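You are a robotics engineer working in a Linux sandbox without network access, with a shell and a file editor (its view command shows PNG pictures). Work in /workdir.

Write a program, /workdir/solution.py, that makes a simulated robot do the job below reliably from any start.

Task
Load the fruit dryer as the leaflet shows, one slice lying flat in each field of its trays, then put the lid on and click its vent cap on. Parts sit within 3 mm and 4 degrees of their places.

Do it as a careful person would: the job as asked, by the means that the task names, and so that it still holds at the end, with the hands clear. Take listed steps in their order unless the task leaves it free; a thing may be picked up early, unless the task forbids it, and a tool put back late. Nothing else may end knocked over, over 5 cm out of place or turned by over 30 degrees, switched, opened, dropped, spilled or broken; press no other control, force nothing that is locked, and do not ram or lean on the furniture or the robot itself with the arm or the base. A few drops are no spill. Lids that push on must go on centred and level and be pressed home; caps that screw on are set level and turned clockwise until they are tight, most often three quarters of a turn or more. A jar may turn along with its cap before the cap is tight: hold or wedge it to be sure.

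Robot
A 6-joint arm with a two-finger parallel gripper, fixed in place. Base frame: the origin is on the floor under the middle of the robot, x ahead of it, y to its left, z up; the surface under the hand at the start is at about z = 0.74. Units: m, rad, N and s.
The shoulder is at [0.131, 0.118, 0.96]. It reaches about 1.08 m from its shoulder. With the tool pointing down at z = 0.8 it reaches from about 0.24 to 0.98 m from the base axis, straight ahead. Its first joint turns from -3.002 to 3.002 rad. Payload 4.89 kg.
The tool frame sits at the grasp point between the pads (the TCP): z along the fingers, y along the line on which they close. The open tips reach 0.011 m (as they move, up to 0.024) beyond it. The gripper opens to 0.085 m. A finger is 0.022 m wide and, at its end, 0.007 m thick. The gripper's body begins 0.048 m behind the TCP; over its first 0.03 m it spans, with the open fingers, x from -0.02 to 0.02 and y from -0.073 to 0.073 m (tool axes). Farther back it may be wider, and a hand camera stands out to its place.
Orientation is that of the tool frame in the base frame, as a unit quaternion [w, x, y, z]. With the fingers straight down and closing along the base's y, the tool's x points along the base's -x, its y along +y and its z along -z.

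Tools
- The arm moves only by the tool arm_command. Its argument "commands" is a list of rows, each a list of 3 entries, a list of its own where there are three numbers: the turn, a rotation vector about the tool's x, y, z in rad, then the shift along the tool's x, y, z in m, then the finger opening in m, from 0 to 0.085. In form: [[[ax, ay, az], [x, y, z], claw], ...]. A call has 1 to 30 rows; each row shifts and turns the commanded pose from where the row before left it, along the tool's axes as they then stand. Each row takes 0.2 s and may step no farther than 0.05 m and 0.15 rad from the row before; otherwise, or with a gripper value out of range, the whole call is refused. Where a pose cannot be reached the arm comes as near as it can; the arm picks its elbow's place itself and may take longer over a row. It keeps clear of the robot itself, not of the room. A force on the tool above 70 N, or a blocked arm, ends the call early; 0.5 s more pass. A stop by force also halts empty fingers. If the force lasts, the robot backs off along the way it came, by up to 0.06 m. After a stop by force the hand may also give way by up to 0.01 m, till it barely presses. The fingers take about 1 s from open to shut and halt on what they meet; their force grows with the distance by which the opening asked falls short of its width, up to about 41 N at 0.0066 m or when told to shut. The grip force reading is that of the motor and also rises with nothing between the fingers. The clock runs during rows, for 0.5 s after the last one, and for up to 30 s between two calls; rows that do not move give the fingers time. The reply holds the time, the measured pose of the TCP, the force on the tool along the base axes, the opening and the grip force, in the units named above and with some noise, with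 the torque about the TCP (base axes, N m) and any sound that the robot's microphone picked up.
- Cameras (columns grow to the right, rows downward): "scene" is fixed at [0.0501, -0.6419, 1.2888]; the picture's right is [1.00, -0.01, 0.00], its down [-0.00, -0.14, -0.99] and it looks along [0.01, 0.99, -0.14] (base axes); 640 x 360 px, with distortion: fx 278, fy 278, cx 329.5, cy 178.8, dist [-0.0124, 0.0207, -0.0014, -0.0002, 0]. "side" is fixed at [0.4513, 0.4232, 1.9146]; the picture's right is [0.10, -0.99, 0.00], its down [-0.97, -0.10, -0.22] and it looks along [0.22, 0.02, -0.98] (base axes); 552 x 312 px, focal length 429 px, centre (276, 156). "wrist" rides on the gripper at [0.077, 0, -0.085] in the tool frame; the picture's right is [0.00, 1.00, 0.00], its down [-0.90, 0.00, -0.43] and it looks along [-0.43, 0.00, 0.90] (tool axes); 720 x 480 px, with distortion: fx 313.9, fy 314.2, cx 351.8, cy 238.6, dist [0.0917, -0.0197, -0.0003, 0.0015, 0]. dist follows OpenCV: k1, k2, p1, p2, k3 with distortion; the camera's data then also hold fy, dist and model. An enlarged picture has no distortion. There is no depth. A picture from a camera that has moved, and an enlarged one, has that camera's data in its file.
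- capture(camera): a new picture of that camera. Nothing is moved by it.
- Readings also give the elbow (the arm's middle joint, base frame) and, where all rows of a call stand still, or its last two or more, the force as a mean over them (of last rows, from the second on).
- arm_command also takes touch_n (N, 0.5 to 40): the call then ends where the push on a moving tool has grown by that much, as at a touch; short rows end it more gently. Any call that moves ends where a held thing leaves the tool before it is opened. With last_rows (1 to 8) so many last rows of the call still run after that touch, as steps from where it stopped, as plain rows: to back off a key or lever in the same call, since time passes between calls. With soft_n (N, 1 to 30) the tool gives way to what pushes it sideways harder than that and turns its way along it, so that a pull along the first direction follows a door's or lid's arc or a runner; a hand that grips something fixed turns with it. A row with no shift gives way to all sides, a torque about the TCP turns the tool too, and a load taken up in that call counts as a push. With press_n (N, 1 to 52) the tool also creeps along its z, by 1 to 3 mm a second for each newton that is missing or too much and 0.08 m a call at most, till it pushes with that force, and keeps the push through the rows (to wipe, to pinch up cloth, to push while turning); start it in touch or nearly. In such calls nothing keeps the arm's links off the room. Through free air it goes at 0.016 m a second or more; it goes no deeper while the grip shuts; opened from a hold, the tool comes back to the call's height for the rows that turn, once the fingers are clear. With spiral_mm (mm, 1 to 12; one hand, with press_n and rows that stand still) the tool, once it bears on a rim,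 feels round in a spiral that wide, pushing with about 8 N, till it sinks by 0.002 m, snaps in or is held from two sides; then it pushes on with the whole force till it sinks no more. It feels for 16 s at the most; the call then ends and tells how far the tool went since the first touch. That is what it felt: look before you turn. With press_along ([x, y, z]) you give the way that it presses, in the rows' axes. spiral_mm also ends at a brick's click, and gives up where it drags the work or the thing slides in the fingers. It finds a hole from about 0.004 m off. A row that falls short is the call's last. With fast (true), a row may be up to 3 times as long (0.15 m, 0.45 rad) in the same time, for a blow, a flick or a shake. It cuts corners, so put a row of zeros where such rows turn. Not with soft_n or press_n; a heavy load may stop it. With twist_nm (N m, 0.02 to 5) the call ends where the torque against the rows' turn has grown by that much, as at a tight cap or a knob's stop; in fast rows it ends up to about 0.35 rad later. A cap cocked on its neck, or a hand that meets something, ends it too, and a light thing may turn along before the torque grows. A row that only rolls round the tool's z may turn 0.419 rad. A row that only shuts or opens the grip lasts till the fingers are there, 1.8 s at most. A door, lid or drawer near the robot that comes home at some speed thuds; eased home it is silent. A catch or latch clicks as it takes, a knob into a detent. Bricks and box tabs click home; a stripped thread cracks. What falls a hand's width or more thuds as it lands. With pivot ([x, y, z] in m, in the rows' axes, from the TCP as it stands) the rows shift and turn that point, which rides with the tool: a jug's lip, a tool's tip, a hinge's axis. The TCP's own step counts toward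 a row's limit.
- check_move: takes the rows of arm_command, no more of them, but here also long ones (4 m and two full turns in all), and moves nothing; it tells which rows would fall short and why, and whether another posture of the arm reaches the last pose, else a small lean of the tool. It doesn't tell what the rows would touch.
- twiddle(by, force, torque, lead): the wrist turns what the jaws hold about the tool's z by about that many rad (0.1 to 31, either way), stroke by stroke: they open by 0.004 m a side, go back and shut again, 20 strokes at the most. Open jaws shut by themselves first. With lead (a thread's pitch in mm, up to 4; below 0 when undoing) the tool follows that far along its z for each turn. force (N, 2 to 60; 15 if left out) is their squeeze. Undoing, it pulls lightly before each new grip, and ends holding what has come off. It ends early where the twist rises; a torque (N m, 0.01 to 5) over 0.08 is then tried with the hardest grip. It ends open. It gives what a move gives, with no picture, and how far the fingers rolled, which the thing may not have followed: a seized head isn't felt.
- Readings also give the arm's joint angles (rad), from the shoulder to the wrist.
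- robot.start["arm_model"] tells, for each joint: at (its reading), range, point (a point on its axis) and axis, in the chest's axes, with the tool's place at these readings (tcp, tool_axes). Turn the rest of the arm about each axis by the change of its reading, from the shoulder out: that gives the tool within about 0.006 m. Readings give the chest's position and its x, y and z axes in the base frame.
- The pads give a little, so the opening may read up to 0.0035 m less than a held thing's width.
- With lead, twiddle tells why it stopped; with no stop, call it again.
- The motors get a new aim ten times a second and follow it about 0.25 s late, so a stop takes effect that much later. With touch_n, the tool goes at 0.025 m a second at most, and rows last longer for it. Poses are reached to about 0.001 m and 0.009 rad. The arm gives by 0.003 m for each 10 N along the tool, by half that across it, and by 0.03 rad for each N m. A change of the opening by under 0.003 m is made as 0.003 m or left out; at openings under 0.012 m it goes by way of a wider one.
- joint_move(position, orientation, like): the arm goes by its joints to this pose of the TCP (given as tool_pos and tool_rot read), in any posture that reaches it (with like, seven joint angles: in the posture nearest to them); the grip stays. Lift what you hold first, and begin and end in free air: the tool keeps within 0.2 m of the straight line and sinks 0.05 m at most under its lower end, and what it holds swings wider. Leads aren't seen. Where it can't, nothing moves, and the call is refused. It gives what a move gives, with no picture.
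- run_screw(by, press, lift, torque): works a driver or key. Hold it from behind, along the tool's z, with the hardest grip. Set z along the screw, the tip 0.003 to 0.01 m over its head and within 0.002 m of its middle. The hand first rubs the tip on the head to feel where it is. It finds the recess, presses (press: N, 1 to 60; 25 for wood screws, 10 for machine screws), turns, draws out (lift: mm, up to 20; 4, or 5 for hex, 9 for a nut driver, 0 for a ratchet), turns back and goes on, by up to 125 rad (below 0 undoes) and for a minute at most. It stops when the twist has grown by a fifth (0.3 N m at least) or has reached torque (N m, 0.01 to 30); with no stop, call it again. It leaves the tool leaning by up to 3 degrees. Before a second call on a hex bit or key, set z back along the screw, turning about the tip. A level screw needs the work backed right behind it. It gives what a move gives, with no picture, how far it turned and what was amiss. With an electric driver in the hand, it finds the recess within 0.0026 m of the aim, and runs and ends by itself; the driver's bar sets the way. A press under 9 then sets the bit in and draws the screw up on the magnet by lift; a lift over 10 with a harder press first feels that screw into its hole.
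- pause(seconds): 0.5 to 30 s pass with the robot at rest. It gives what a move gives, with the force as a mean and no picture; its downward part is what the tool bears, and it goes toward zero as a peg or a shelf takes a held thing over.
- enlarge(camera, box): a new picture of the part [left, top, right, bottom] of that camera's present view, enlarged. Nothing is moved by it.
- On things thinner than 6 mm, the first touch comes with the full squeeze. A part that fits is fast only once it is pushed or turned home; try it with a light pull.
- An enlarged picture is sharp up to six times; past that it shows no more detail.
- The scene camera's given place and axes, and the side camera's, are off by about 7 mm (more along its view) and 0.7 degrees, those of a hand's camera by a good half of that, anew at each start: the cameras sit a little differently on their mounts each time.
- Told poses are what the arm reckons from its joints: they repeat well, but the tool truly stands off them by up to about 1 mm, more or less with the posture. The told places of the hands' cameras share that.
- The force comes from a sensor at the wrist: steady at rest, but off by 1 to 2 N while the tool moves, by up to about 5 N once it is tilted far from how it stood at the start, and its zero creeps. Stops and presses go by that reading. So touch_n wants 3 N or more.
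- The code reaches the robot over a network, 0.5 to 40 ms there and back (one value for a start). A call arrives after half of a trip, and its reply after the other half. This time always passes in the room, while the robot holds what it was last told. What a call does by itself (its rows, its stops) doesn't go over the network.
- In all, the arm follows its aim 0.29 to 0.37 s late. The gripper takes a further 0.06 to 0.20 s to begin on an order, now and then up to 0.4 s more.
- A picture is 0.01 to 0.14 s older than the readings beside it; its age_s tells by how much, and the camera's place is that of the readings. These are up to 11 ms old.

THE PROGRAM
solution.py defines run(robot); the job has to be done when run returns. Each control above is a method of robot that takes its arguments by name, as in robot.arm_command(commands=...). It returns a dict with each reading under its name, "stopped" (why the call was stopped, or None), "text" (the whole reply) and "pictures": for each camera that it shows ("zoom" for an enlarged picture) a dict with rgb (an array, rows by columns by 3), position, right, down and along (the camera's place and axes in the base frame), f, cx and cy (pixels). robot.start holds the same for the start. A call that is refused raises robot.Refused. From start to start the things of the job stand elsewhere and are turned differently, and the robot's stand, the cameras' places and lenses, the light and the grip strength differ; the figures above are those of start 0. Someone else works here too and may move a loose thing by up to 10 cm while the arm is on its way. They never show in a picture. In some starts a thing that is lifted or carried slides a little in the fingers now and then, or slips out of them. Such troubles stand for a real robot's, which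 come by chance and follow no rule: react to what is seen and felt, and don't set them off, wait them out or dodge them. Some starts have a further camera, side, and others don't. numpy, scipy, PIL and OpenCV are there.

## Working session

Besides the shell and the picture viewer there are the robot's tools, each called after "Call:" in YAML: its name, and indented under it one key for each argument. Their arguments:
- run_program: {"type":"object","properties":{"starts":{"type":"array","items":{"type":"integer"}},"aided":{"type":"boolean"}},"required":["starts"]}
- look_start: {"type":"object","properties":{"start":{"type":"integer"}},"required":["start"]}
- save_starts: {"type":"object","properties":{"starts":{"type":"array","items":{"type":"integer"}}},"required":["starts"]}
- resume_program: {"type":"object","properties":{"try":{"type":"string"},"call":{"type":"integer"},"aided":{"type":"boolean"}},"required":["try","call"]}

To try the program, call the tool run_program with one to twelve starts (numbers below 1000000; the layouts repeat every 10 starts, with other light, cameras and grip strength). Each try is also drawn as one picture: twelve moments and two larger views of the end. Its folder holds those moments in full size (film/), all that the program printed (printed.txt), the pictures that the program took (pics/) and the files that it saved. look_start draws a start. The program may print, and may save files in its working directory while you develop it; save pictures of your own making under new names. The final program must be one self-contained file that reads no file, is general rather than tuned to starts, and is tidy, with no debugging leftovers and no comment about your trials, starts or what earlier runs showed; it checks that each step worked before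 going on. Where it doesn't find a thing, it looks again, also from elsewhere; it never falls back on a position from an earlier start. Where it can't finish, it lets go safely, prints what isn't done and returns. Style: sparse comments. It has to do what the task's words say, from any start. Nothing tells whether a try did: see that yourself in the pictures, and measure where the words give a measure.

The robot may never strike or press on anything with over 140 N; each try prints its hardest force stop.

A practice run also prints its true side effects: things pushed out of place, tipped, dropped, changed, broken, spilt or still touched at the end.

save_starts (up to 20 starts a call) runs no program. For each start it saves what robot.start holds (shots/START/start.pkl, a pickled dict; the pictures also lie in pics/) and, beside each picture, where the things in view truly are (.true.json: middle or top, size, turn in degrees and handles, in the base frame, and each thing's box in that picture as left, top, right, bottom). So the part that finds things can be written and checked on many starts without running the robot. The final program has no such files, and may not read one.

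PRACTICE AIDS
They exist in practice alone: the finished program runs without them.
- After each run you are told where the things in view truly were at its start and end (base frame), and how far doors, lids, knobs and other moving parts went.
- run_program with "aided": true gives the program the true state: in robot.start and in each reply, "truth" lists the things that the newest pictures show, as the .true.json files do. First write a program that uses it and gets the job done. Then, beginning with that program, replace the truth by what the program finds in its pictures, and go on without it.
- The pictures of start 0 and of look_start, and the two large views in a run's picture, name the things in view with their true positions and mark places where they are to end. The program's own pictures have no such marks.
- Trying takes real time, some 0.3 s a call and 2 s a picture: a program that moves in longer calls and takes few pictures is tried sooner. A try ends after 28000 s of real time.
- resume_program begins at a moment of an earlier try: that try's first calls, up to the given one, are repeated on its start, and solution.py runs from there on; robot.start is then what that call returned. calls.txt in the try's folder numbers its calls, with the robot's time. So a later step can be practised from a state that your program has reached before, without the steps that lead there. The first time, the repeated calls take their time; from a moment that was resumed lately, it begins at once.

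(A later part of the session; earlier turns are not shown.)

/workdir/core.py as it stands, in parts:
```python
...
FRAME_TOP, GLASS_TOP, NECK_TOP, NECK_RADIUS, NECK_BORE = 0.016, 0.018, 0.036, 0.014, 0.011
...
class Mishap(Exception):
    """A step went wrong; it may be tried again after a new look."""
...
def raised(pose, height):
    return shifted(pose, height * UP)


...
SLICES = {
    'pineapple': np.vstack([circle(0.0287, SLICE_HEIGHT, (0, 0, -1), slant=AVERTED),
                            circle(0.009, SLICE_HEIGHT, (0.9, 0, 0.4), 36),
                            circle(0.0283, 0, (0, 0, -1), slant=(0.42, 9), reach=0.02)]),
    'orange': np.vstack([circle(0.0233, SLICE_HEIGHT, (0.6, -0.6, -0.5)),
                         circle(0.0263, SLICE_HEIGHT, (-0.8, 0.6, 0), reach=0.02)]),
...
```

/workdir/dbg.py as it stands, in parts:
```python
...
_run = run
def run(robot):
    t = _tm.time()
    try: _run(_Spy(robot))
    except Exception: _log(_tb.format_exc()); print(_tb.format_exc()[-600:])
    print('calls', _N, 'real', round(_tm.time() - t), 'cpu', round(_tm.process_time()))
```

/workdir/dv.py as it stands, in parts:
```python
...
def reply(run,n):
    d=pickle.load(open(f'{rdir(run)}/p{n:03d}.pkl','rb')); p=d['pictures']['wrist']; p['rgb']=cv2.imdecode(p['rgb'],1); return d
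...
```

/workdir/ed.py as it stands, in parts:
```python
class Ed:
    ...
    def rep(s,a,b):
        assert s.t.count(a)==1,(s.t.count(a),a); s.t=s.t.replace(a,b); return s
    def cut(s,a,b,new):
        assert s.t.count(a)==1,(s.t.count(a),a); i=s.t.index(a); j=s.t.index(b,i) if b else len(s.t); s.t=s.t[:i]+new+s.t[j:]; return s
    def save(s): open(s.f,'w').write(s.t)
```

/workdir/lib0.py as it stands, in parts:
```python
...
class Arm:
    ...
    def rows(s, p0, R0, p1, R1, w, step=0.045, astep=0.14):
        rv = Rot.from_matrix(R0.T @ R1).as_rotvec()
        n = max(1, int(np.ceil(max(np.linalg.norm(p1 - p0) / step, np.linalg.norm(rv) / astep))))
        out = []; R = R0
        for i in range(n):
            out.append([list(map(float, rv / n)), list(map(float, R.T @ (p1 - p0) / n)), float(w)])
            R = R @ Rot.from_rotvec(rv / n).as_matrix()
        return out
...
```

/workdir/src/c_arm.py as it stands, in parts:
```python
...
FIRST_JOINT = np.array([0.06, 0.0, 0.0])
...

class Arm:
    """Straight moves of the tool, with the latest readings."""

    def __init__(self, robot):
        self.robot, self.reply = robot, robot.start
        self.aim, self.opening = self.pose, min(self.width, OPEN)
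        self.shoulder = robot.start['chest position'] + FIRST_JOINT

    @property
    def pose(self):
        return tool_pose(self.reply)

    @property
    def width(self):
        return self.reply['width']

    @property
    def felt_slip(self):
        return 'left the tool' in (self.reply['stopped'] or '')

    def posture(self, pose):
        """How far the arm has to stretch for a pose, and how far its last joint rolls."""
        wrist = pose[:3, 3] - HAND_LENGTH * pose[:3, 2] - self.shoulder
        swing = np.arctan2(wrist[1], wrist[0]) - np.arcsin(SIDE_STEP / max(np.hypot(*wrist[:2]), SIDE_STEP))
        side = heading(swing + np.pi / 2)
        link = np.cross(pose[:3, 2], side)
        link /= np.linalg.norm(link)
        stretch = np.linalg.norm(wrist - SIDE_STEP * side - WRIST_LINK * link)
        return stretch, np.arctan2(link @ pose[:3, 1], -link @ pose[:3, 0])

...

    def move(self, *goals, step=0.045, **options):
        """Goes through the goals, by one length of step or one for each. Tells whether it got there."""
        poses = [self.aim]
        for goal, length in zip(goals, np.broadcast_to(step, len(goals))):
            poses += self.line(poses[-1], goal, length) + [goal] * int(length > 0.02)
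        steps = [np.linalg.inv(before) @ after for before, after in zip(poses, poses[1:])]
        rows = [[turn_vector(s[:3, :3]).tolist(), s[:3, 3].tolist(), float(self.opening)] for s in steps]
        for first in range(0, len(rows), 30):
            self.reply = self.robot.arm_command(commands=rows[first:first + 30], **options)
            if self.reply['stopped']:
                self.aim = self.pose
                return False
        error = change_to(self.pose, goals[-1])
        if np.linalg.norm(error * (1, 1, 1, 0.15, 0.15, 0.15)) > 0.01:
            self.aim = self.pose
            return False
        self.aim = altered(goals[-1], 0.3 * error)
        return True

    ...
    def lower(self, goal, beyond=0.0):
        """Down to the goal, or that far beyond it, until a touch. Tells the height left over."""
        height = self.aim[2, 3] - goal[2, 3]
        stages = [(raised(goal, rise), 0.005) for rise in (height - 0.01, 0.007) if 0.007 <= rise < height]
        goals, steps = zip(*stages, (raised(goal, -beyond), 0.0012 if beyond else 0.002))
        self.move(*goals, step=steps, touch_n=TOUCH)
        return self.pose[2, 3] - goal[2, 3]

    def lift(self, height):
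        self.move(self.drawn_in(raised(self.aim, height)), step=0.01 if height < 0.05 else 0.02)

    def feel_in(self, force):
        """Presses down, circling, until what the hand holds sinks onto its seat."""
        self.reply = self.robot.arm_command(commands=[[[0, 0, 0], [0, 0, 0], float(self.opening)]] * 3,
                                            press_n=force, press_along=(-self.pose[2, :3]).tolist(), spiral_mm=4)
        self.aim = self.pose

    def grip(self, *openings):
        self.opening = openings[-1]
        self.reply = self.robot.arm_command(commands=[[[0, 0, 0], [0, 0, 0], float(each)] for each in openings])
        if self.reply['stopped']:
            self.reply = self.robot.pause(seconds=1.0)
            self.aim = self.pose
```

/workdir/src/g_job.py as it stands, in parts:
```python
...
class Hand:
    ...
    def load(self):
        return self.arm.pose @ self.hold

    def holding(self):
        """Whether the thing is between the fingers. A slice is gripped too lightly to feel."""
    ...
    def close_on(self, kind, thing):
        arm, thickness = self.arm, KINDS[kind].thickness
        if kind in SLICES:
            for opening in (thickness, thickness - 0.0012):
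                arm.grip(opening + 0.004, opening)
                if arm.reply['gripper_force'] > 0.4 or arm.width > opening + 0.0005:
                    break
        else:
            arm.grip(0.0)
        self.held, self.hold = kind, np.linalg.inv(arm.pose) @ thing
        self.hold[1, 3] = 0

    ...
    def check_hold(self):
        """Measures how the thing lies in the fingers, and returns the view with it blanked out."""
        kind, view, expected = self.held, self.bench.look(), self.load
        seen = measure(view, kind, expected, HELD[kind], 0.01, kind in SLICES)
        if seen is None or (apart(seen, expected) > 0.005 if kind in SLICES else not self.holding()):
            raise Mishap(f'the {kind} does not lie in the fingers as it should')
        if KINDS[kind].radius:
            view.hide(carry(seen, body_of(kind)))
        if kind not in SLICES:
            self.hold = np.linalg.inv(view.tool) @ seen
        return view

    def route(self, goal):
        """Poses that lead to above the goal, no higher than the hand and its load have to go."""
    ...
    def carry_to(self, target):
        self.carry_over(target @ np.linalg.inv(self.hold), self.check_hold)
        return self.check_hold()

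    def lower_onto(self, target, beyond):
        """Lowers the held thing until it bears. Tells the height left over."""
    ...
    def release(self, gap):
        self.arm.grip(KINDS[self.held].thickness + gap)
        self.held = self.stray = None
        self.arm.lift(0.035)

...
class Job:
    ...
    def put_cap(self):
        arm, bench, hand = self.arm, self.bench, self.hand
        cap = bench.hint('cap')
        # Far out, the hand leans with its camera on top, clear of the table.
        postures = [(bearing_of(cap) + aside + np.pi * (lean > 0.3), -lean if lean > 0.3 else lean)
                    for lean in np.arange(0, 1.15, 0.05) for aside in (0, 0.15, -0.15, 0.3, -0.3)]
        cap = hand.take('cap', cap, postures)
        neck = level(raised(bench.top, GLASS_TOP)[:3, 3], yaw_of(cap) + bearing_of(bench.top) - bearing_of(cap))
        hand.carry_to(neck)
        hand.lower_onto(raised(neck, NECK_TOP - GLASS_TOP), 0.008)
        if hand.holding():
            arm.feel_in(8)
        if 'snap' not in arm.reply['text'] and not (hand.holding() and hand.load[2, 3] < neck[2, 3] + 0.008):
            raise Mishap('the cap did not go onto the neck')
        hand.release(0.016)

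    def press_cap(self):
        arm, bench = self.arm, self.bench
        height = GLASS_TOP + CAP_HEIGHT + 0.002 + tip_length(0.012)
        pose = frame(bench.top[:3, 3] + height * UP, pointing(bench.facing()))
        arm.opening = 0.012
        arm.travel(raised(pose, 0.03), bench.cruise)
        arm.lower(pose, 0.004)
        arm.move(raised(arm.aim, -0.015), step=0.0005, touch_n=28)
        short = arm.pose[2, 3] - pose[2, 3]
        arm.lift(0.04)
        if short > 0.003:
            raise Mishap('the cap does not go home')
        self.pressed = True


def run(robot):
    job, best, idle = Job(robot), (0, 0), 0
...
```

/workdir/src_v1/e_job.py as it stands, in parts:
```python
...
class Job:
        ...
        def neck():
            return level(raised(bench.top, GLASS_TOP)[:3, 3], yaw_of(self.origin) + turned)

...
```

Call:
run_program:
  starts: [13,1,5,18]
  aided: true

```text
start 13: the program ran to its end; ended at 1423 s after 1203 calls; force stops 0; side effects: none; picture: runs/021_start13/film.png
truly, at the start (base frame, m): fruit dryer base middle [0.76, 0.44, 0.771], turned -90.0 degrees; drying tray middle [0.584, 0.721, 0.756], turned -91.0 degrees; pineapple ring middle [0.76, 0.258, 0.757], turned -90.0 degrees; pineapple ring middle [0.676, 0.174, 0.757], turned -23.0 degrees; pineapple ring middle [0.508, 0.091, 0.757], turned 44.0 degrees; pineapple ring middle [0.76, 0.09, 0.757], turned 111.0 degrees; pineapple ring middle [0.592, 0.258, 0.757], turned 178.0 degrees; pineapple ring middle [0.508, 0.175, 0.757], turned -115.0 degrees; drying tray middle [0.778, 0.713, 0.756], turned -84.0 degrees; orange slice middle [0.676, 0.09, 0.757], turned -90.0 degrees; orange slice middle [0.508, 0.259, 0.757], turned -23.0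 degrees; orange slice middle [0.76, 0.174, 0.757], turned 44.0 degrees; kiwi slice middle [0.676, 0.258, 0.757], turned 111.0 degrees; kiwi slice middle [0.592, 0.09, 0.757], turned 178.0 degrees; kiwi slice middle [0.592, 0.174, 0.757], turned -115.0 degrees; dryer lid middle [0.57, 0.441, 0.758], turned -89.0 degrees
truly, at the end (base frame, m): fruit dryer base middle [0.76, 0.44, 0.771], turned -90.0 degrees; drying tray middle [0.584, 0.721, 0.756], turned -91.0 degrees; pineapple ring middle [0.76, 0.258, 0.757], turned -90.0 degrees; pineapple ring middle [0.675, 0.174, 0.757], turned -27.0 degrees; pineapple ring middle [0.508, 0.091, 0.757], turned 44.0 degrees; pineapple ring middle [0.76, 0.09, 0.757], turned 111.0 degrees; pineapple ring middle [0.593, 0.258, 0.757], turned 178.0 degrees; pineapple ring middle [0.508, 0.175, 0.757], turned -115.0 degrees; drying tray middle [0.778, 0.713, 0.756], turned -84.0 degrees; orange slice middle [0.676, 0.09, 0.757], turned -91.0 degrees; orange slice middle [0.508, 0.26, 0.757], turned -24.0 degrees; orange slice middle [0.759, 0.173, 0.757], turned 40.0 degrees; kiwi slice middle [0.676, 0.258, 0.757], turned 105.0 degrees; kiwi slice middle [0.592, 0.09, 0.757], turned 172.0 degrees; kiwi slice middle [0.592, 0.174, 0.757], turned -120.0 degrees; dryer lid middle [0.57, 0.441, 0.758], turned -89.0 degrees
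calls {'pic': 2, 'call': 1203} real 2223 cpu 4

start 1: the program ran to its end; ended at 1439 s after 1203 calls; force stops 0; side effects: none; picture: runs/021_start1/film.png
truly, at the start (base frame, m): fruit dryer base middle [0.768, 0.44, 0.771], turned -89.0 degrees; drying tray middle [0.554, 0.72, 0.756], turned -89.0 degrees; pineapple ring middle [0.762, 0.258, 0.757], turned -89.0 degrees; pineapple ring middle [0.68, 0.172, 0.757], turned -22.0 degrees; pineapple ring middle [0.515, 0.083, 0.757], turned 45.0 degrees; pineapple ring middle [0.766, 0.09, 0.757], turned 112.0 degrees; pineapple ring middle [0.594, 0.254, 0.757], turned 179.0 degrees; pineapple ring middle [0.512, 0.167, 0.757], turned -114.0 degrees; drying tray middle [0.775, 0.705, 0.756], turned -99.0 degrees; orange slice middle [0.683, 0.088, 0.757], turned -89.0 degrees; orange slice middle [0.51, 0.251, 0.757], turned -22.0 degrees; orange slice middle [0.764, 0.174, 0.757], turned 45.0 degrees; kiwi slice middle [0.678, 0.256, 0.757], turned 112.0 degrees; kiwi slice middle [0.599, 0.086, 0.757], turned 179.0 degrees; kiwi slice middle [0.596, 0.17, 0.757], turned -114.0 degrees; dryer lid middle [0.568, 0.44, 0.758], turned -90.0 degrees
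truly, at the end (base frame, m): fruit dryer base middle [0.768, 0.44, 0.771], turned -89.0 degrees; drying tray middle [0.554, 0.72, 0.756], turned -89.0 degrees; pineapple ring middle [0.761, 0.258, 0.757], turned -89.0 degrees; pineapple ring middle [0.68, 0.172, 0.757], turned -23.0 degrees; pineapple ring middle [0.515, 0.083, 0.757], turned 45.0 degrees; pineapple ring middle [0.767, 0.09, 0.757], turned 112.0 degrees; pineapple ring middle [0.594, 0.254, 0.757], turned 179.0 degrees; pineapple ring middle [0.512, 0.167, 0.757], turned -114.0 degrees; drying tray middle [0.775, 0.705, 0.756], turned -99.0 degrees; orange slice middle [0.683, 0.088, 0.757], turned -88.0 degrees; orange slice middle [0.51, 0.25, 0.757], turned -21.0 degrees; orange slice middle [0.764, 0.174, 0.757], turned 45.0 degrees; kiwi slice middle [0.661, 0.24, 0.757], turned 107.0 degrees; kiwi slice middle [0.599, 0.086, 0.757], turned 173.0 degrees; kiwi slice middle [0.595, 0.17, 0.757], turned -120.0 degrees; dryer lid middle [0.568, 0.44, 0.758], turned -90.0 degrees
calls {'pic': 2, 'call': 1203} real 2180 cpu 4

start 5: the program ran to its end; ended at 1385 s after 1203 calls; force stops 0; side effects: none; picture: runs/021_start5/film.png
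truly, at the start (base frame, m): fruit dryer base middle [0.769, 0.424, 0.771], turned -89.0 degrees; drying tray middle [0.571, 0.698, 0.756], turned -91.0 degrees; pineapple ring middle [0.791, 0.241, 0.757], turned -90.0 degrees; pineapple ring middle [0.707, 0.157, 0.757], turned -23.0 degrees; pineapple ring middle [0.539, 0.073, 0.757], turned 44.0 degrees; pineapple ring middle [0.791, 0.073, 0.757], turned 111.0 degrees; pineapple ring middle [0.623, 0.241, 0.757], turned 178.0 degrees; pineapple ring middle [0.539, 0.157, 0.757], turned -115.0 degrees; drying tray middle [0.77, 0.707, 0.756], turned -92.0 degrees; orange slice middle [0.707, 0.073, 0.757], turned -90.0 degrees; orange slice middle [0.539, 0.241, 0.757], turned -23.0 degrees; orange slice middle [0.791, 0.157, 0.757], turned 44.0 degrees; kiwi slice middle [0.707, 0.241, 0.757], turned 111.0 degrees; kiwi slice middle [0.623, 0.073, 0.757], turned 178.0 degrees; kiwi slice middle [0.623, 0.157, 0.757], turned -115.0 degrees; dryer lid middle [0.575, 0.436, 0.758], turned -86.0 degrees
truly, at the end (base frame, m): fruit dryer base middle [0.769, 0.424, 0.771], turned -89.0 degrees; drying tray middle [0.571, 0.698, 0.756], turned -91.0 degrees; pineapple ring middle [0.791, 0.241, 0.757], turned -90.0 degrees; pineapple ring middle [0.706, 0.157, 0.757], turned -28.0 degrees; pineapple ring middle [0.539, 0.073, 0.757], turned 44.0 degrees; pineapple ring middle [0.791, 0.073, 0.757], turned 111.0 degrees; pineapple ring middle [0.623, 0.241, 0.757], turned 178.0 degrees; pineapple ring middle [0.539, 0.157, 0.757], turned -115.0 degrees; drying tray middle [0.77, 0.707, 0.756], turned -92.0 degrees; orange slice middle [0.707, 0.073, 0.757], turned -91.0 degrees; orange slice middle [0.539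, 0.242, 0.757], turned -24.0 degrees; orange slice middle [0.79, 0.156, 0.757], turned 42.0 degrees; kiwi slice middle [0.707, 0.241, 0.757], turned 105.0 degrees; kiwi slice middle [0.623, 0.073, 0.757], turned 172.0 degrees; kiwi slice middle [0.623, 0.157, 0.757], turned -120.0 degrees; dryer lid middle [0.575, 0.436, 0.758], turned -86.0 degrees
calls {'pic': 2, 'call': 1203} real 2265 cpu 4

start 18: the program ran to its end; ended at 1445 s after 1203 calls; force stops 0; side effects: none; picture: runs/021_start18/film.png
truly, at the start (base frame, m): fruit dryer base middle [0.761, 0.43, 0.771], turned -89.0 degrees; drying tray middle [0.576, 0.713, 0.756], turned -89.0 degrees; pineapple ring middle [0.761, 0.25, 0.757], turned -87.0 degrees; pineapple ring middle [0.681, 0.162, 0.757], turned -20.0 degrees; pineapple ring middle [0.517, 0.071, 0.757], turned 47.0 degrees; pineapple ring middle [0.769, 0.082, 0.757], turned 114.0 degrees; pineapple ring middle [0.593, 0.242, 0.757], turned -179.0 degrees; pineapple ring middle [0.513, 0.155, 0.757], turned -112.0 degrees; drying tray middle [0.777, 0.7, 0.756], turned -83.0 degrees; orange slice middle [0.685, 0.078, 0.757], turned -87.0 degrees; orange slice middle [0.509, 0.239, 0.757], turned -20.0 degrees; orange slice middle [0.765, 0.166, 0.757], turned 47.0 degrees; kiwi slice middle [0.677, 0.246, 0.757], turned 114.0 degrees; kiwi slice middle [0.601, 0.075, 0.757], turned -179.0 degrees; kiwi slice middle [0.597, 0.159, 0.757], turned -112.0 degrees; dryer lid middle [0.56, 0.45, 0.758], turned -89.0 degrees
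truly, at the end (base frame, m): fruit dryer base middle [0.761, 0.43, 0.771], turned -89.0 degrees; drying tray middle [0.576, 0.713, 0.756], turned -89.0 degrees; pineapple ring middle [0.761, 0.25, 0.757], turned -90.0 degrees; pineapple ring middle [0.682, 0.161, 0.757], turned -23.0 degrees; pineapple ring middle [0.517, 0.071, 0.757], turned 47.0 degrees; pineapple ring middle [0.769, 0.082, 0.757], turned 114.0 degrees; pineapple ring middle [0.593, 0.243, 0.757], turned -179.0 degrees; pineapple ring middle [0.513, 0.155, 0.757], turned -112.0 degrees; drying tray middle [0.777, 0.7, 0.756], turned -83.0 degrees; orange slice middle [0.685, 0.078, 0.757], turned -85.0 degrees; orange slice middle [0.51, 0.239, 0.757], turned -19.0 degrees; orange slice middle [0.765, 0.165, 0.757], turned 48.0 degrees; kiwi slice middle [0.677, 0.245, 0.757], turned 115.0 degrees; kiwi slice middle [0.602, 0.075, 0.757], turned 179.0 degrees; kiwi slice middle [0.597, 0.159, 0.757], turned -117.0 degrees; dryer lid middle [0.56, 0.45, 0.758], turned -89.0 degrees
calls {'pic': 2, 'call': 1203} real 2260 cpu 4
```

```bash
cd /workdir; cat > t31.py <<'E'
import glob,sys,numpy as np
R=[]
for d in sorted(glob.glob(f'runs/{sys.argv[1]}_start*')):
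    for i,l in enumerate([l.split() for l in open(d+'/log.txt') if l.strip().startswith('RES')]):
        R.append((d[14:],i,l[1],int(l[2]),float(l[3]),float(l[4]),l[5]=='True',float(l[6]),float(l[7])))
for f in ('kiwi','orange','pineapple'):
    for s in range(8):
        A=[r for r in R if r[2]==f and r[3]==s]
        if A: print(f,s,len(A),'stop',sum(r[6] for r in A),'high',sum(r[5]>9 for r in A),'high2',sum(r[8]>9 for r in A),'weak',sum(r[8]<0.35 for r in A),'F2',np.percentile([r[8] for r in A],[10,50,90]).round(1))
for r in R:
    if r[5]>9 or r[8]>9: print(r)
E
python t31.py 021
```

```text
kiwi 0 72 stop 17 high 0 high2 0 weak 2 F2 [0.4 1.  1.3]
kiwi 1 72 stop 8 high 6 high2 0 weak 5 F2 [0.6 0.9 1.4]
kiwi 2 72 stop 18 high 0 high2 0 weak 14 F2 [0.3 0.7 1.2]
kiwi 3 72 stop 8 high 0 high2 0 weak 6 F2 [0.5 0.9 1.4]
kiwi 4 72 stop 24 high 2 high2 0 weak 5 F2 [0.4 0.9 1.5]
kiwi 5 72 stop 29 high 1 high2 0 weak 5 F2 [0.4 0.9 1.4]
orange 0 72 stop 5 high 0 high2 0 weak 10 F2 [0.3 2.  3.3]
orange 1 72 stop 4 high 3 high2 0 weak 7 F2 [0.4 1.8 3.3]
orange 2 72 stop 11 high 2 high2 0 weak 36 F2 [0.  0.4 2.1]
orange 3 72 stop 2 high 0 high2 0 weak 9 F2 [0.3 1.7 3.3]
orange 4 72 stop 2 high 0 high2 0 weak 7 F2 [0.4 1.6 3.3]
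orange 5 72 stop 5 high 0 high2 1 weak 10 F2 [0.3 1.9 3.3]
pineapple 0 48 stop 2 high 1 high2 0 weak 2 F2 [0.9 3.2 6.1]
pineapple 1 48 stop 5 high 1 high2 1 weak 0 F2 [1.6 3.4 5.2]
pineapple 2 48 stop 9 high 1 high2 0 weak 15 F2 [0.  1.5 2.7]
pineapple 3 48 stop 2 high 0 high2 0 weak 1 F2 [1.1 3.7 5.4]
pineapple 4 48 stop 1 high 0 high2 0 weak 2 F2 [1.  3.2 5.2]
pineapple 5 48 stop 1 high 1 high2 0 weak 0 F2 [1.4 3.3 4.9]
('1', 12, 'orange', 1, -0.1, 9.9, False, 0.6, 0.1)
('1', 51, 'orange', 1, -1.4, 19.4, False, 0.9, 2.0)
('1', 74, 'orange', 1, -0.7, 19.6, False, 0.9, 0.0)
('1', 108, 'kiwi', 1, -3.2, 20.9, False, 0.3, 0.7)
('1', 192, 'kiwi', 1, -2.9, 18.1, False, 1.0, 0.7)
('1', 269, 'pineapple', 0, -0.5, 28.5, False, 1.1, 3.9)
('1', 271, 'pineapple', 1, -0.5, 30.1, False, 1.1, 3.4)
('1', 286, 'pineapple', 5, 0.5, 18.5, False, 1.1, 3.8)
('13', 182, 'kiwi', 1, -2.4, 17.8, False, 0.0, 0.7)
('18', 75, 'orange', 5, 6.7, 1.6, True, -0.3, 17.9)
('18', 116, 'kiwi', 5, -5.7, 13.4, True, 0.3, 1.1)
('18', 146, 'kiwi', 4, -5.7, 13.7, True, 0.3, 0.4)
('18', 156, 'kiwi', 1, -3.5, 21.4, False, 0.0, 1.2)
('18', 177, 'kiwi', 4, -5.9, 12.1, True, 0.3, 1.0)
('18', 192, 'kiwi', 1, -1.6, 11.5, False, 0.0, 1.1)
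('5', 6, 'orange', 2, -0.4, 17.8, False, 2.1, 1.7)
('5', 71, 'orange', 2, -0.8, 17.7, False, 1.7, 1.8)
('5', 127, 'kiwi', 1, -1.6, 16.5, False, 0.7, 1.7)
('5', 258, 'pineapple', 1, 0.8, 1.2, False, -0.3, 21.1)
('5', 285, 'pineapple', 2, 0.4, 19.2, False, 2.0, 2.2)
```

```bash
cd /workdir; cat ed.py; cat > e1.py <<'E'
from ed import Ed
e=Ed('c_arm.py')
e.rep("""    def grip(self, *openings):
        self.opening = openings[-1]
        self.reply = self.robot.arm_command(commands=[[[0, 0, 0], [0, 0, 0], float(each)] for each in openings])
        if self.reply['stopped']:
            self.reply = self.robot.pause(seconds=1.0)
            self.aim = self.pose
""","""    def grip(self, *openings):
        self.opening = openings[-1]
        self.reply = self.robot.arm_command(commands=[[[0, 0, 0], [0, 0, 0], float(each)] for each in openings])
        if self.reply['stopped']:
            self.rest()

    def grip_softly(self, opening):
        \"\"\"Closes by steps and lets the jaws come to rest. Tells whether they meet anything.\"\"\"
        self.grip(opening + 0.0062, opening + 0.0031, opening, opening, opening)
        for _ in range(3):
            if self.reply['gripper_force'] > 9:
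                self.rest()
        return self.reply['gripper_force'] > 0.4 or self.width > opening + 0.0005

    def rest(self):
        self.reply = self.robot.pause(seconds=1.0)
        self.aim = self.pose
""").save()
e=Ed('g_job.py')
e.rep("""        if kind in SLICES:
            for opening in (thickness, thickness - 0.0012):
                arm.grip(opening + 0.004, opening)
                if arm.reply['gripper_force'] > 0.4 or arm.width > opening + 0.0005:
                    break
        else:
            arm.grip(0.0)
""","""        if kind not in SLICES:
            arm.grip(0.0)
        elif not arm.grip_softly(thickness):
            arm.grip_softly(thickness - 0.0012)
""")
e.rep("""        hand.lower_onto(raised(neck, NECK_TOP - GLASS_TOP), 0.008)
        if hand.holding():
            arm.feel_in(8)
        if 'snap' not in arm.reply['text'] and not (hand.holding() and hand.load[2, 3] < neck[2, 3] + 0.008):
            raise Mishap('the cap did not go onto the neck')
        hand.release(0.016)
""","""        if hand.lower_onto(neck, 0.003) > 0.008 and hand.holding():
            arm.feel_in(8)
        self.pressed = arm.heard_snap
        if not self.pressed and not (hand.holding() and hand.load[2, 3] < neck[2, 3] + 0.008):
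            raise Mishap('the cap did not go onto the neck')
        hand.release(0.016)
""")
e.rep("""        arm.lower(pose, 0.004)
        arm.move(raised(arm.aim, -0.015), step=0.0005, touch_n=28)
        short = arm.pose[2, 3] - pose[2, 3]
        arm.lift(0.04)
        if short > 0.003:
            raise Mishap('the cap does not go home')
        self.pressed = True
""","""        arm.lower(pose, 0.004)
        for force in (12, 20):
            arm.move(raised(arm.aim, -0.01), step=0.0008, touch_n=force)
            self.pressed = arm.heard_snap or force > 12 and arm.pose[2, 3] < pose[2, 3]
            if self.pressed:
                break
        arm.lift(0.04)
        if not self.pressed:
            raise Mishap('the cap does not go home')
""").save()
e=Ed('c_arm.py')
e.rep("""    def posture(self, pose):""","""    @property
    def heard_snap(self):
        return 'heard: snap' in self.reply['text']

    def posture(self, pose):""").save()
E
python e1.py; grep -h "heard" runs/020_start*/log.txt runs/019_start*/log.txt| grep -o "heard: [a-z, ]*" | sort | uniq -c; for d in runs/020_start* runs/019_start[67] runs/018_start[0489]; do awk '/> press_cap/{f=1} f' $d/log.txt | grep -E "lower |n30|n1 " | head -3| sed 's/stopped.*//; s/^ *//' | cut -c1-100 | tr '\n' '|'; echo; done
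```

```text
class Ed:
    def __init__(s,f): s.f='src/'+f; s.t=open(s.f).read()
    def rep(s,a,b):
        assert s.t.count(a)==1,(s.t.count(a),a); s.t=s.t.replace(a,b); return s
    def cut(s,a,b,new):
        assert s.t.count(a)==1,(s.t.count(a),a); i=s.t.index(a); j=s.t.index(b,i) if b else len(s.t); s.t=s.t[:i]+new+s.t[j:]; return s
    def save(s): open(s.f,'w').write(s.t)
      3 heard: snap
      5 heard: snap stopped in row 
     10 heard: thud
      1 heard: thud stopped in row 
< lower  [0.7724 0.4392 0.9180 y-178.5 t180.0] 0.0040 = -0.0000|#519 t1047.6 n30 [0.7728, 0.4393, 0.9173] F [-3.1, -0.8, 27.0] w 0.0122 0.3|#520 t1048.5 n1 [0.7728, 0.4393, 0.9173] F [-3.0, -0.8, 27.0] w 0.0122 0.8|
< lower  [0.7650 0.4400 0.9170 y179.9 t180.0] 0.0040 = 0.0005|#401 t832.4 n30 [0.7649, 0.4394, 0.9168] F [-4.5, -1.9, 25.7] w 0.0127 1.4|#402 t833.3 n1 [0.765, 0.4395, 0.9168] F [-4.1, -1.6, 25.9] w 0.0127 0.7|
< lower  [0.7706 0.4334 0.9172 y-174.7 t180.0] 0.0040 = 0.0006|#448 t905.0 n30 [0.77, 0.4331, 0.9171] F [-5.6, -2.0, 28.6] w 0.012 1.2|#449 t905.9 n1 [0.77, 0.4331, 0.9171] F [-5.6, -2.3, 28.9] w 0.012 1.3|
< lower  [0.7644 0.4312 0.9169 y-179.5 t180.0] 0.0040 = 0.0001|#566 t1137.8 n30 [0.7645, 0.4318, 0.9165] F [-3.0, -1.8, 26.5] w 0.0127 0.6|#567 t1138.7 n1 [0.7646, 0.4318, 0.9165] F [-3.0, -1.7, 26.4] w 0.0127 1.0|
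< lower  [0.7717 0.4565 0.9178 y-178.8 t180.0] 0.0040 = 0.0016|#412 t821.5 n30 [0.7721, 0.4561, 0.9185] F [-2.8, -1.5, 27.2] w 0.0125 1.1|#413 t822.4 n1 [0.7721, 0.4561, 0.9185] F [-2.8, -1.6, 27.2] w 0.0125 1.5|
< lower  [0.7715 0.4232 0.9178 y-179.0 t180.0] 0.0040 = 0.0011|#569 t1094.5 n30 [0.772, 0.4234, 0.9172] F [-3.1, -1.1, 23.7] w 0.0127 0.5 heard: snap|#570 t1095.3 n1 [0.772, 0.4235, 0.9172] F [-1.8, -1.5, 25.4] w 0.0127 0.6|
< lower  [0.7804 0.4703 0.9170 y-178.5 t180.0] 0.0040 = 0.0012|#530 t1079.3 n30 [0.7803, 0.4707, 0.9177] F [-3.8, -2.0, 27.6] w 0.0119 0.7|#531 t1080.1 n1 [0.7803, 0.4707, 0.9177] F [-3.7, -1.9, 27.6] w 0.0119 0.4|
< lower  [0.7659 0.4535 0.9178 y177.9 t180.0] 0.0040 = 0.0010|#509 t1039.1 n30 [0.7661, 0.4538, 0.9172] F [-1.0, -0.6, 22.6] w 0.0117 0.1 heard: snap|#510 t1040.0 n1 [0.7661, 0.4537, 0.9172] F [-1.2, -0.5, 24.2] w 0.012 0.4|
< lower  [0.7697 0.4512 0.9165 y174.7 t180.0] 0.0040 = 0.0004|#260 t522.4 n30 [0.7703, 0.4516, 0.9164] F [-3.3, -1.9, 26.5] w 0.0129 1.3|#261 t523.4 n1 [0.7704, 0.4516, 0.9164] F [-3.6, -1.2, 26.4] w 0.0129 1.2|
< lower  [0.7717 0.4329 0.9186 y-175.6 t180.0] 0.0040 = 0.0012|#301 t599.5 n30 [0.7716, 0.4328, 0.918] F [-4.2, -1.8, 23.4] w 0.0122 0.8 heard: snap|#302 t600.4 n1 [0.7716, 0.4328, 0.918] F [-4.6, -1.8, 24.9] w 0.0122 0.8|
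< lower  [0.7672 0.4303 0.9184 y-178.9 t180.0] 0.0040 = 0.0013|#307 t634.2 n30 [0.7681, 0.4302, 0.9179] F [-3.2, 0.0, 24.8] w 0.0119 0.5 heard: snap|#308 t635.0 n1 [0.7681, 0.4302, 0.9179] F [-3.1, 0.2, 24.6] w 0.0119 0.7|
< lower  [0.7676 0.4559 0.9184 y-180.0 t180.0] 0.0040 = -0.0003|#266 t538.0 n30 [0.7679, 0.4565, 0.9176] F [-3.9, -1.8, 26.5] w 0.0125 0.6|#267 t538.8 n1 [0.768, 0.4565, 0.9176] F [-3.9, -1.4, 26.4] w 0.0125 0.9|
```

```bash
cd /workdir; cat > e1.py <<'E'
from ed import Ed
e=Ed('c_arm.py')
e.rep("""    @property
    def heard_snap(self):
        return 'heard: snap' in self.reply['text']

""","")
e.rep("""        self.shoulder = robot.start['chest position'] + FIRST_JOINT
""","""        self.shoulder = robot.start['chest position'] + FIRST_JOINT
        self.heard_snap = False
""")
e.rep("""    def move(self, *goals,""","""    def command(self, rows, **options):
        self.reply = self.robot.arm_command(commands=rows, **options)
        self.heard_snap |= 'heard: snap' in self.reply['text']

    def move(self, *goals,""")
e.rep("self.reply = self.robot.arm_command(commands=rows[first:first + 30], **options)","self.command(rows[first:first + 30], **options)")
e.rep("""        self.reply = self.robot.arm_command(commands=[[[0, 0, 0], [0, 0, 0], float(self.opening)]] * 3,
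                                            press_n=force, press_along=(-self.pose[2, :3]).tolist(), spiral_mm=4)
""","""        self.command([still(self.opening)] * 3, press_n=force, press_along=(-self.pose[2, :3]).tolist(), spiral_mm=4)
""")
e.rep("self.reply = self.robot.arm_command(commands=[[[0, 0, 0], [0, 0, 0], float(each)] for each in openings])","self.command([still(each) for each in openings])")
e.rep("""class Arm:
""","""def still(opening):
    return [[0, 0, 0], [0, 0, 0], float(opening)]


class Arm:
""").save()
e=Ed('g_job.py')
e.rep("""        hand.carry_to(neck)
        if hand.lower_onto(neck, 0.003) > 0.008 and hand.holding():
            arm.feel_in(8)
        self.pressed = arm.heard_snap
""","""        hand.carry_to(neck)
        arm.heard_snap = False
        if hand.lower_onto(neck, 0.003) > 0.008 and hand.holding():
            arm.feel_in(8)
        self.pressed = arm.heard_snap
""")
e.cut("        for force in (12, 20):","\n\ndef run(","""        for force in (12, 30):
            if not arm.heard_snap:
                arm.move(raised(arm.aim, -0.015), step=0.0008, touch_n=force)
        self.pressed = arm.heard_snap or arm.pose[2, 3] < pose[2, 3] + 0.002
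        arm.lift(0.04)
        if not self.pressed:
            raise Mishap('the cap does not go home')
""").save()
E
python e1.py; sed -i 's/^_P = .*/_P = dict(pineapple=0.0, orange=0.0, kiwi=0.0, tray=0.5, lid=0.7, cap=0.7)/; s/^_LATE = .*/_LATE = 0.15/' x_drop.py; python build.py dbg.py x_drop.py; python -c "import solution" ; rm -f log.txt
```

```text
(no output)
```

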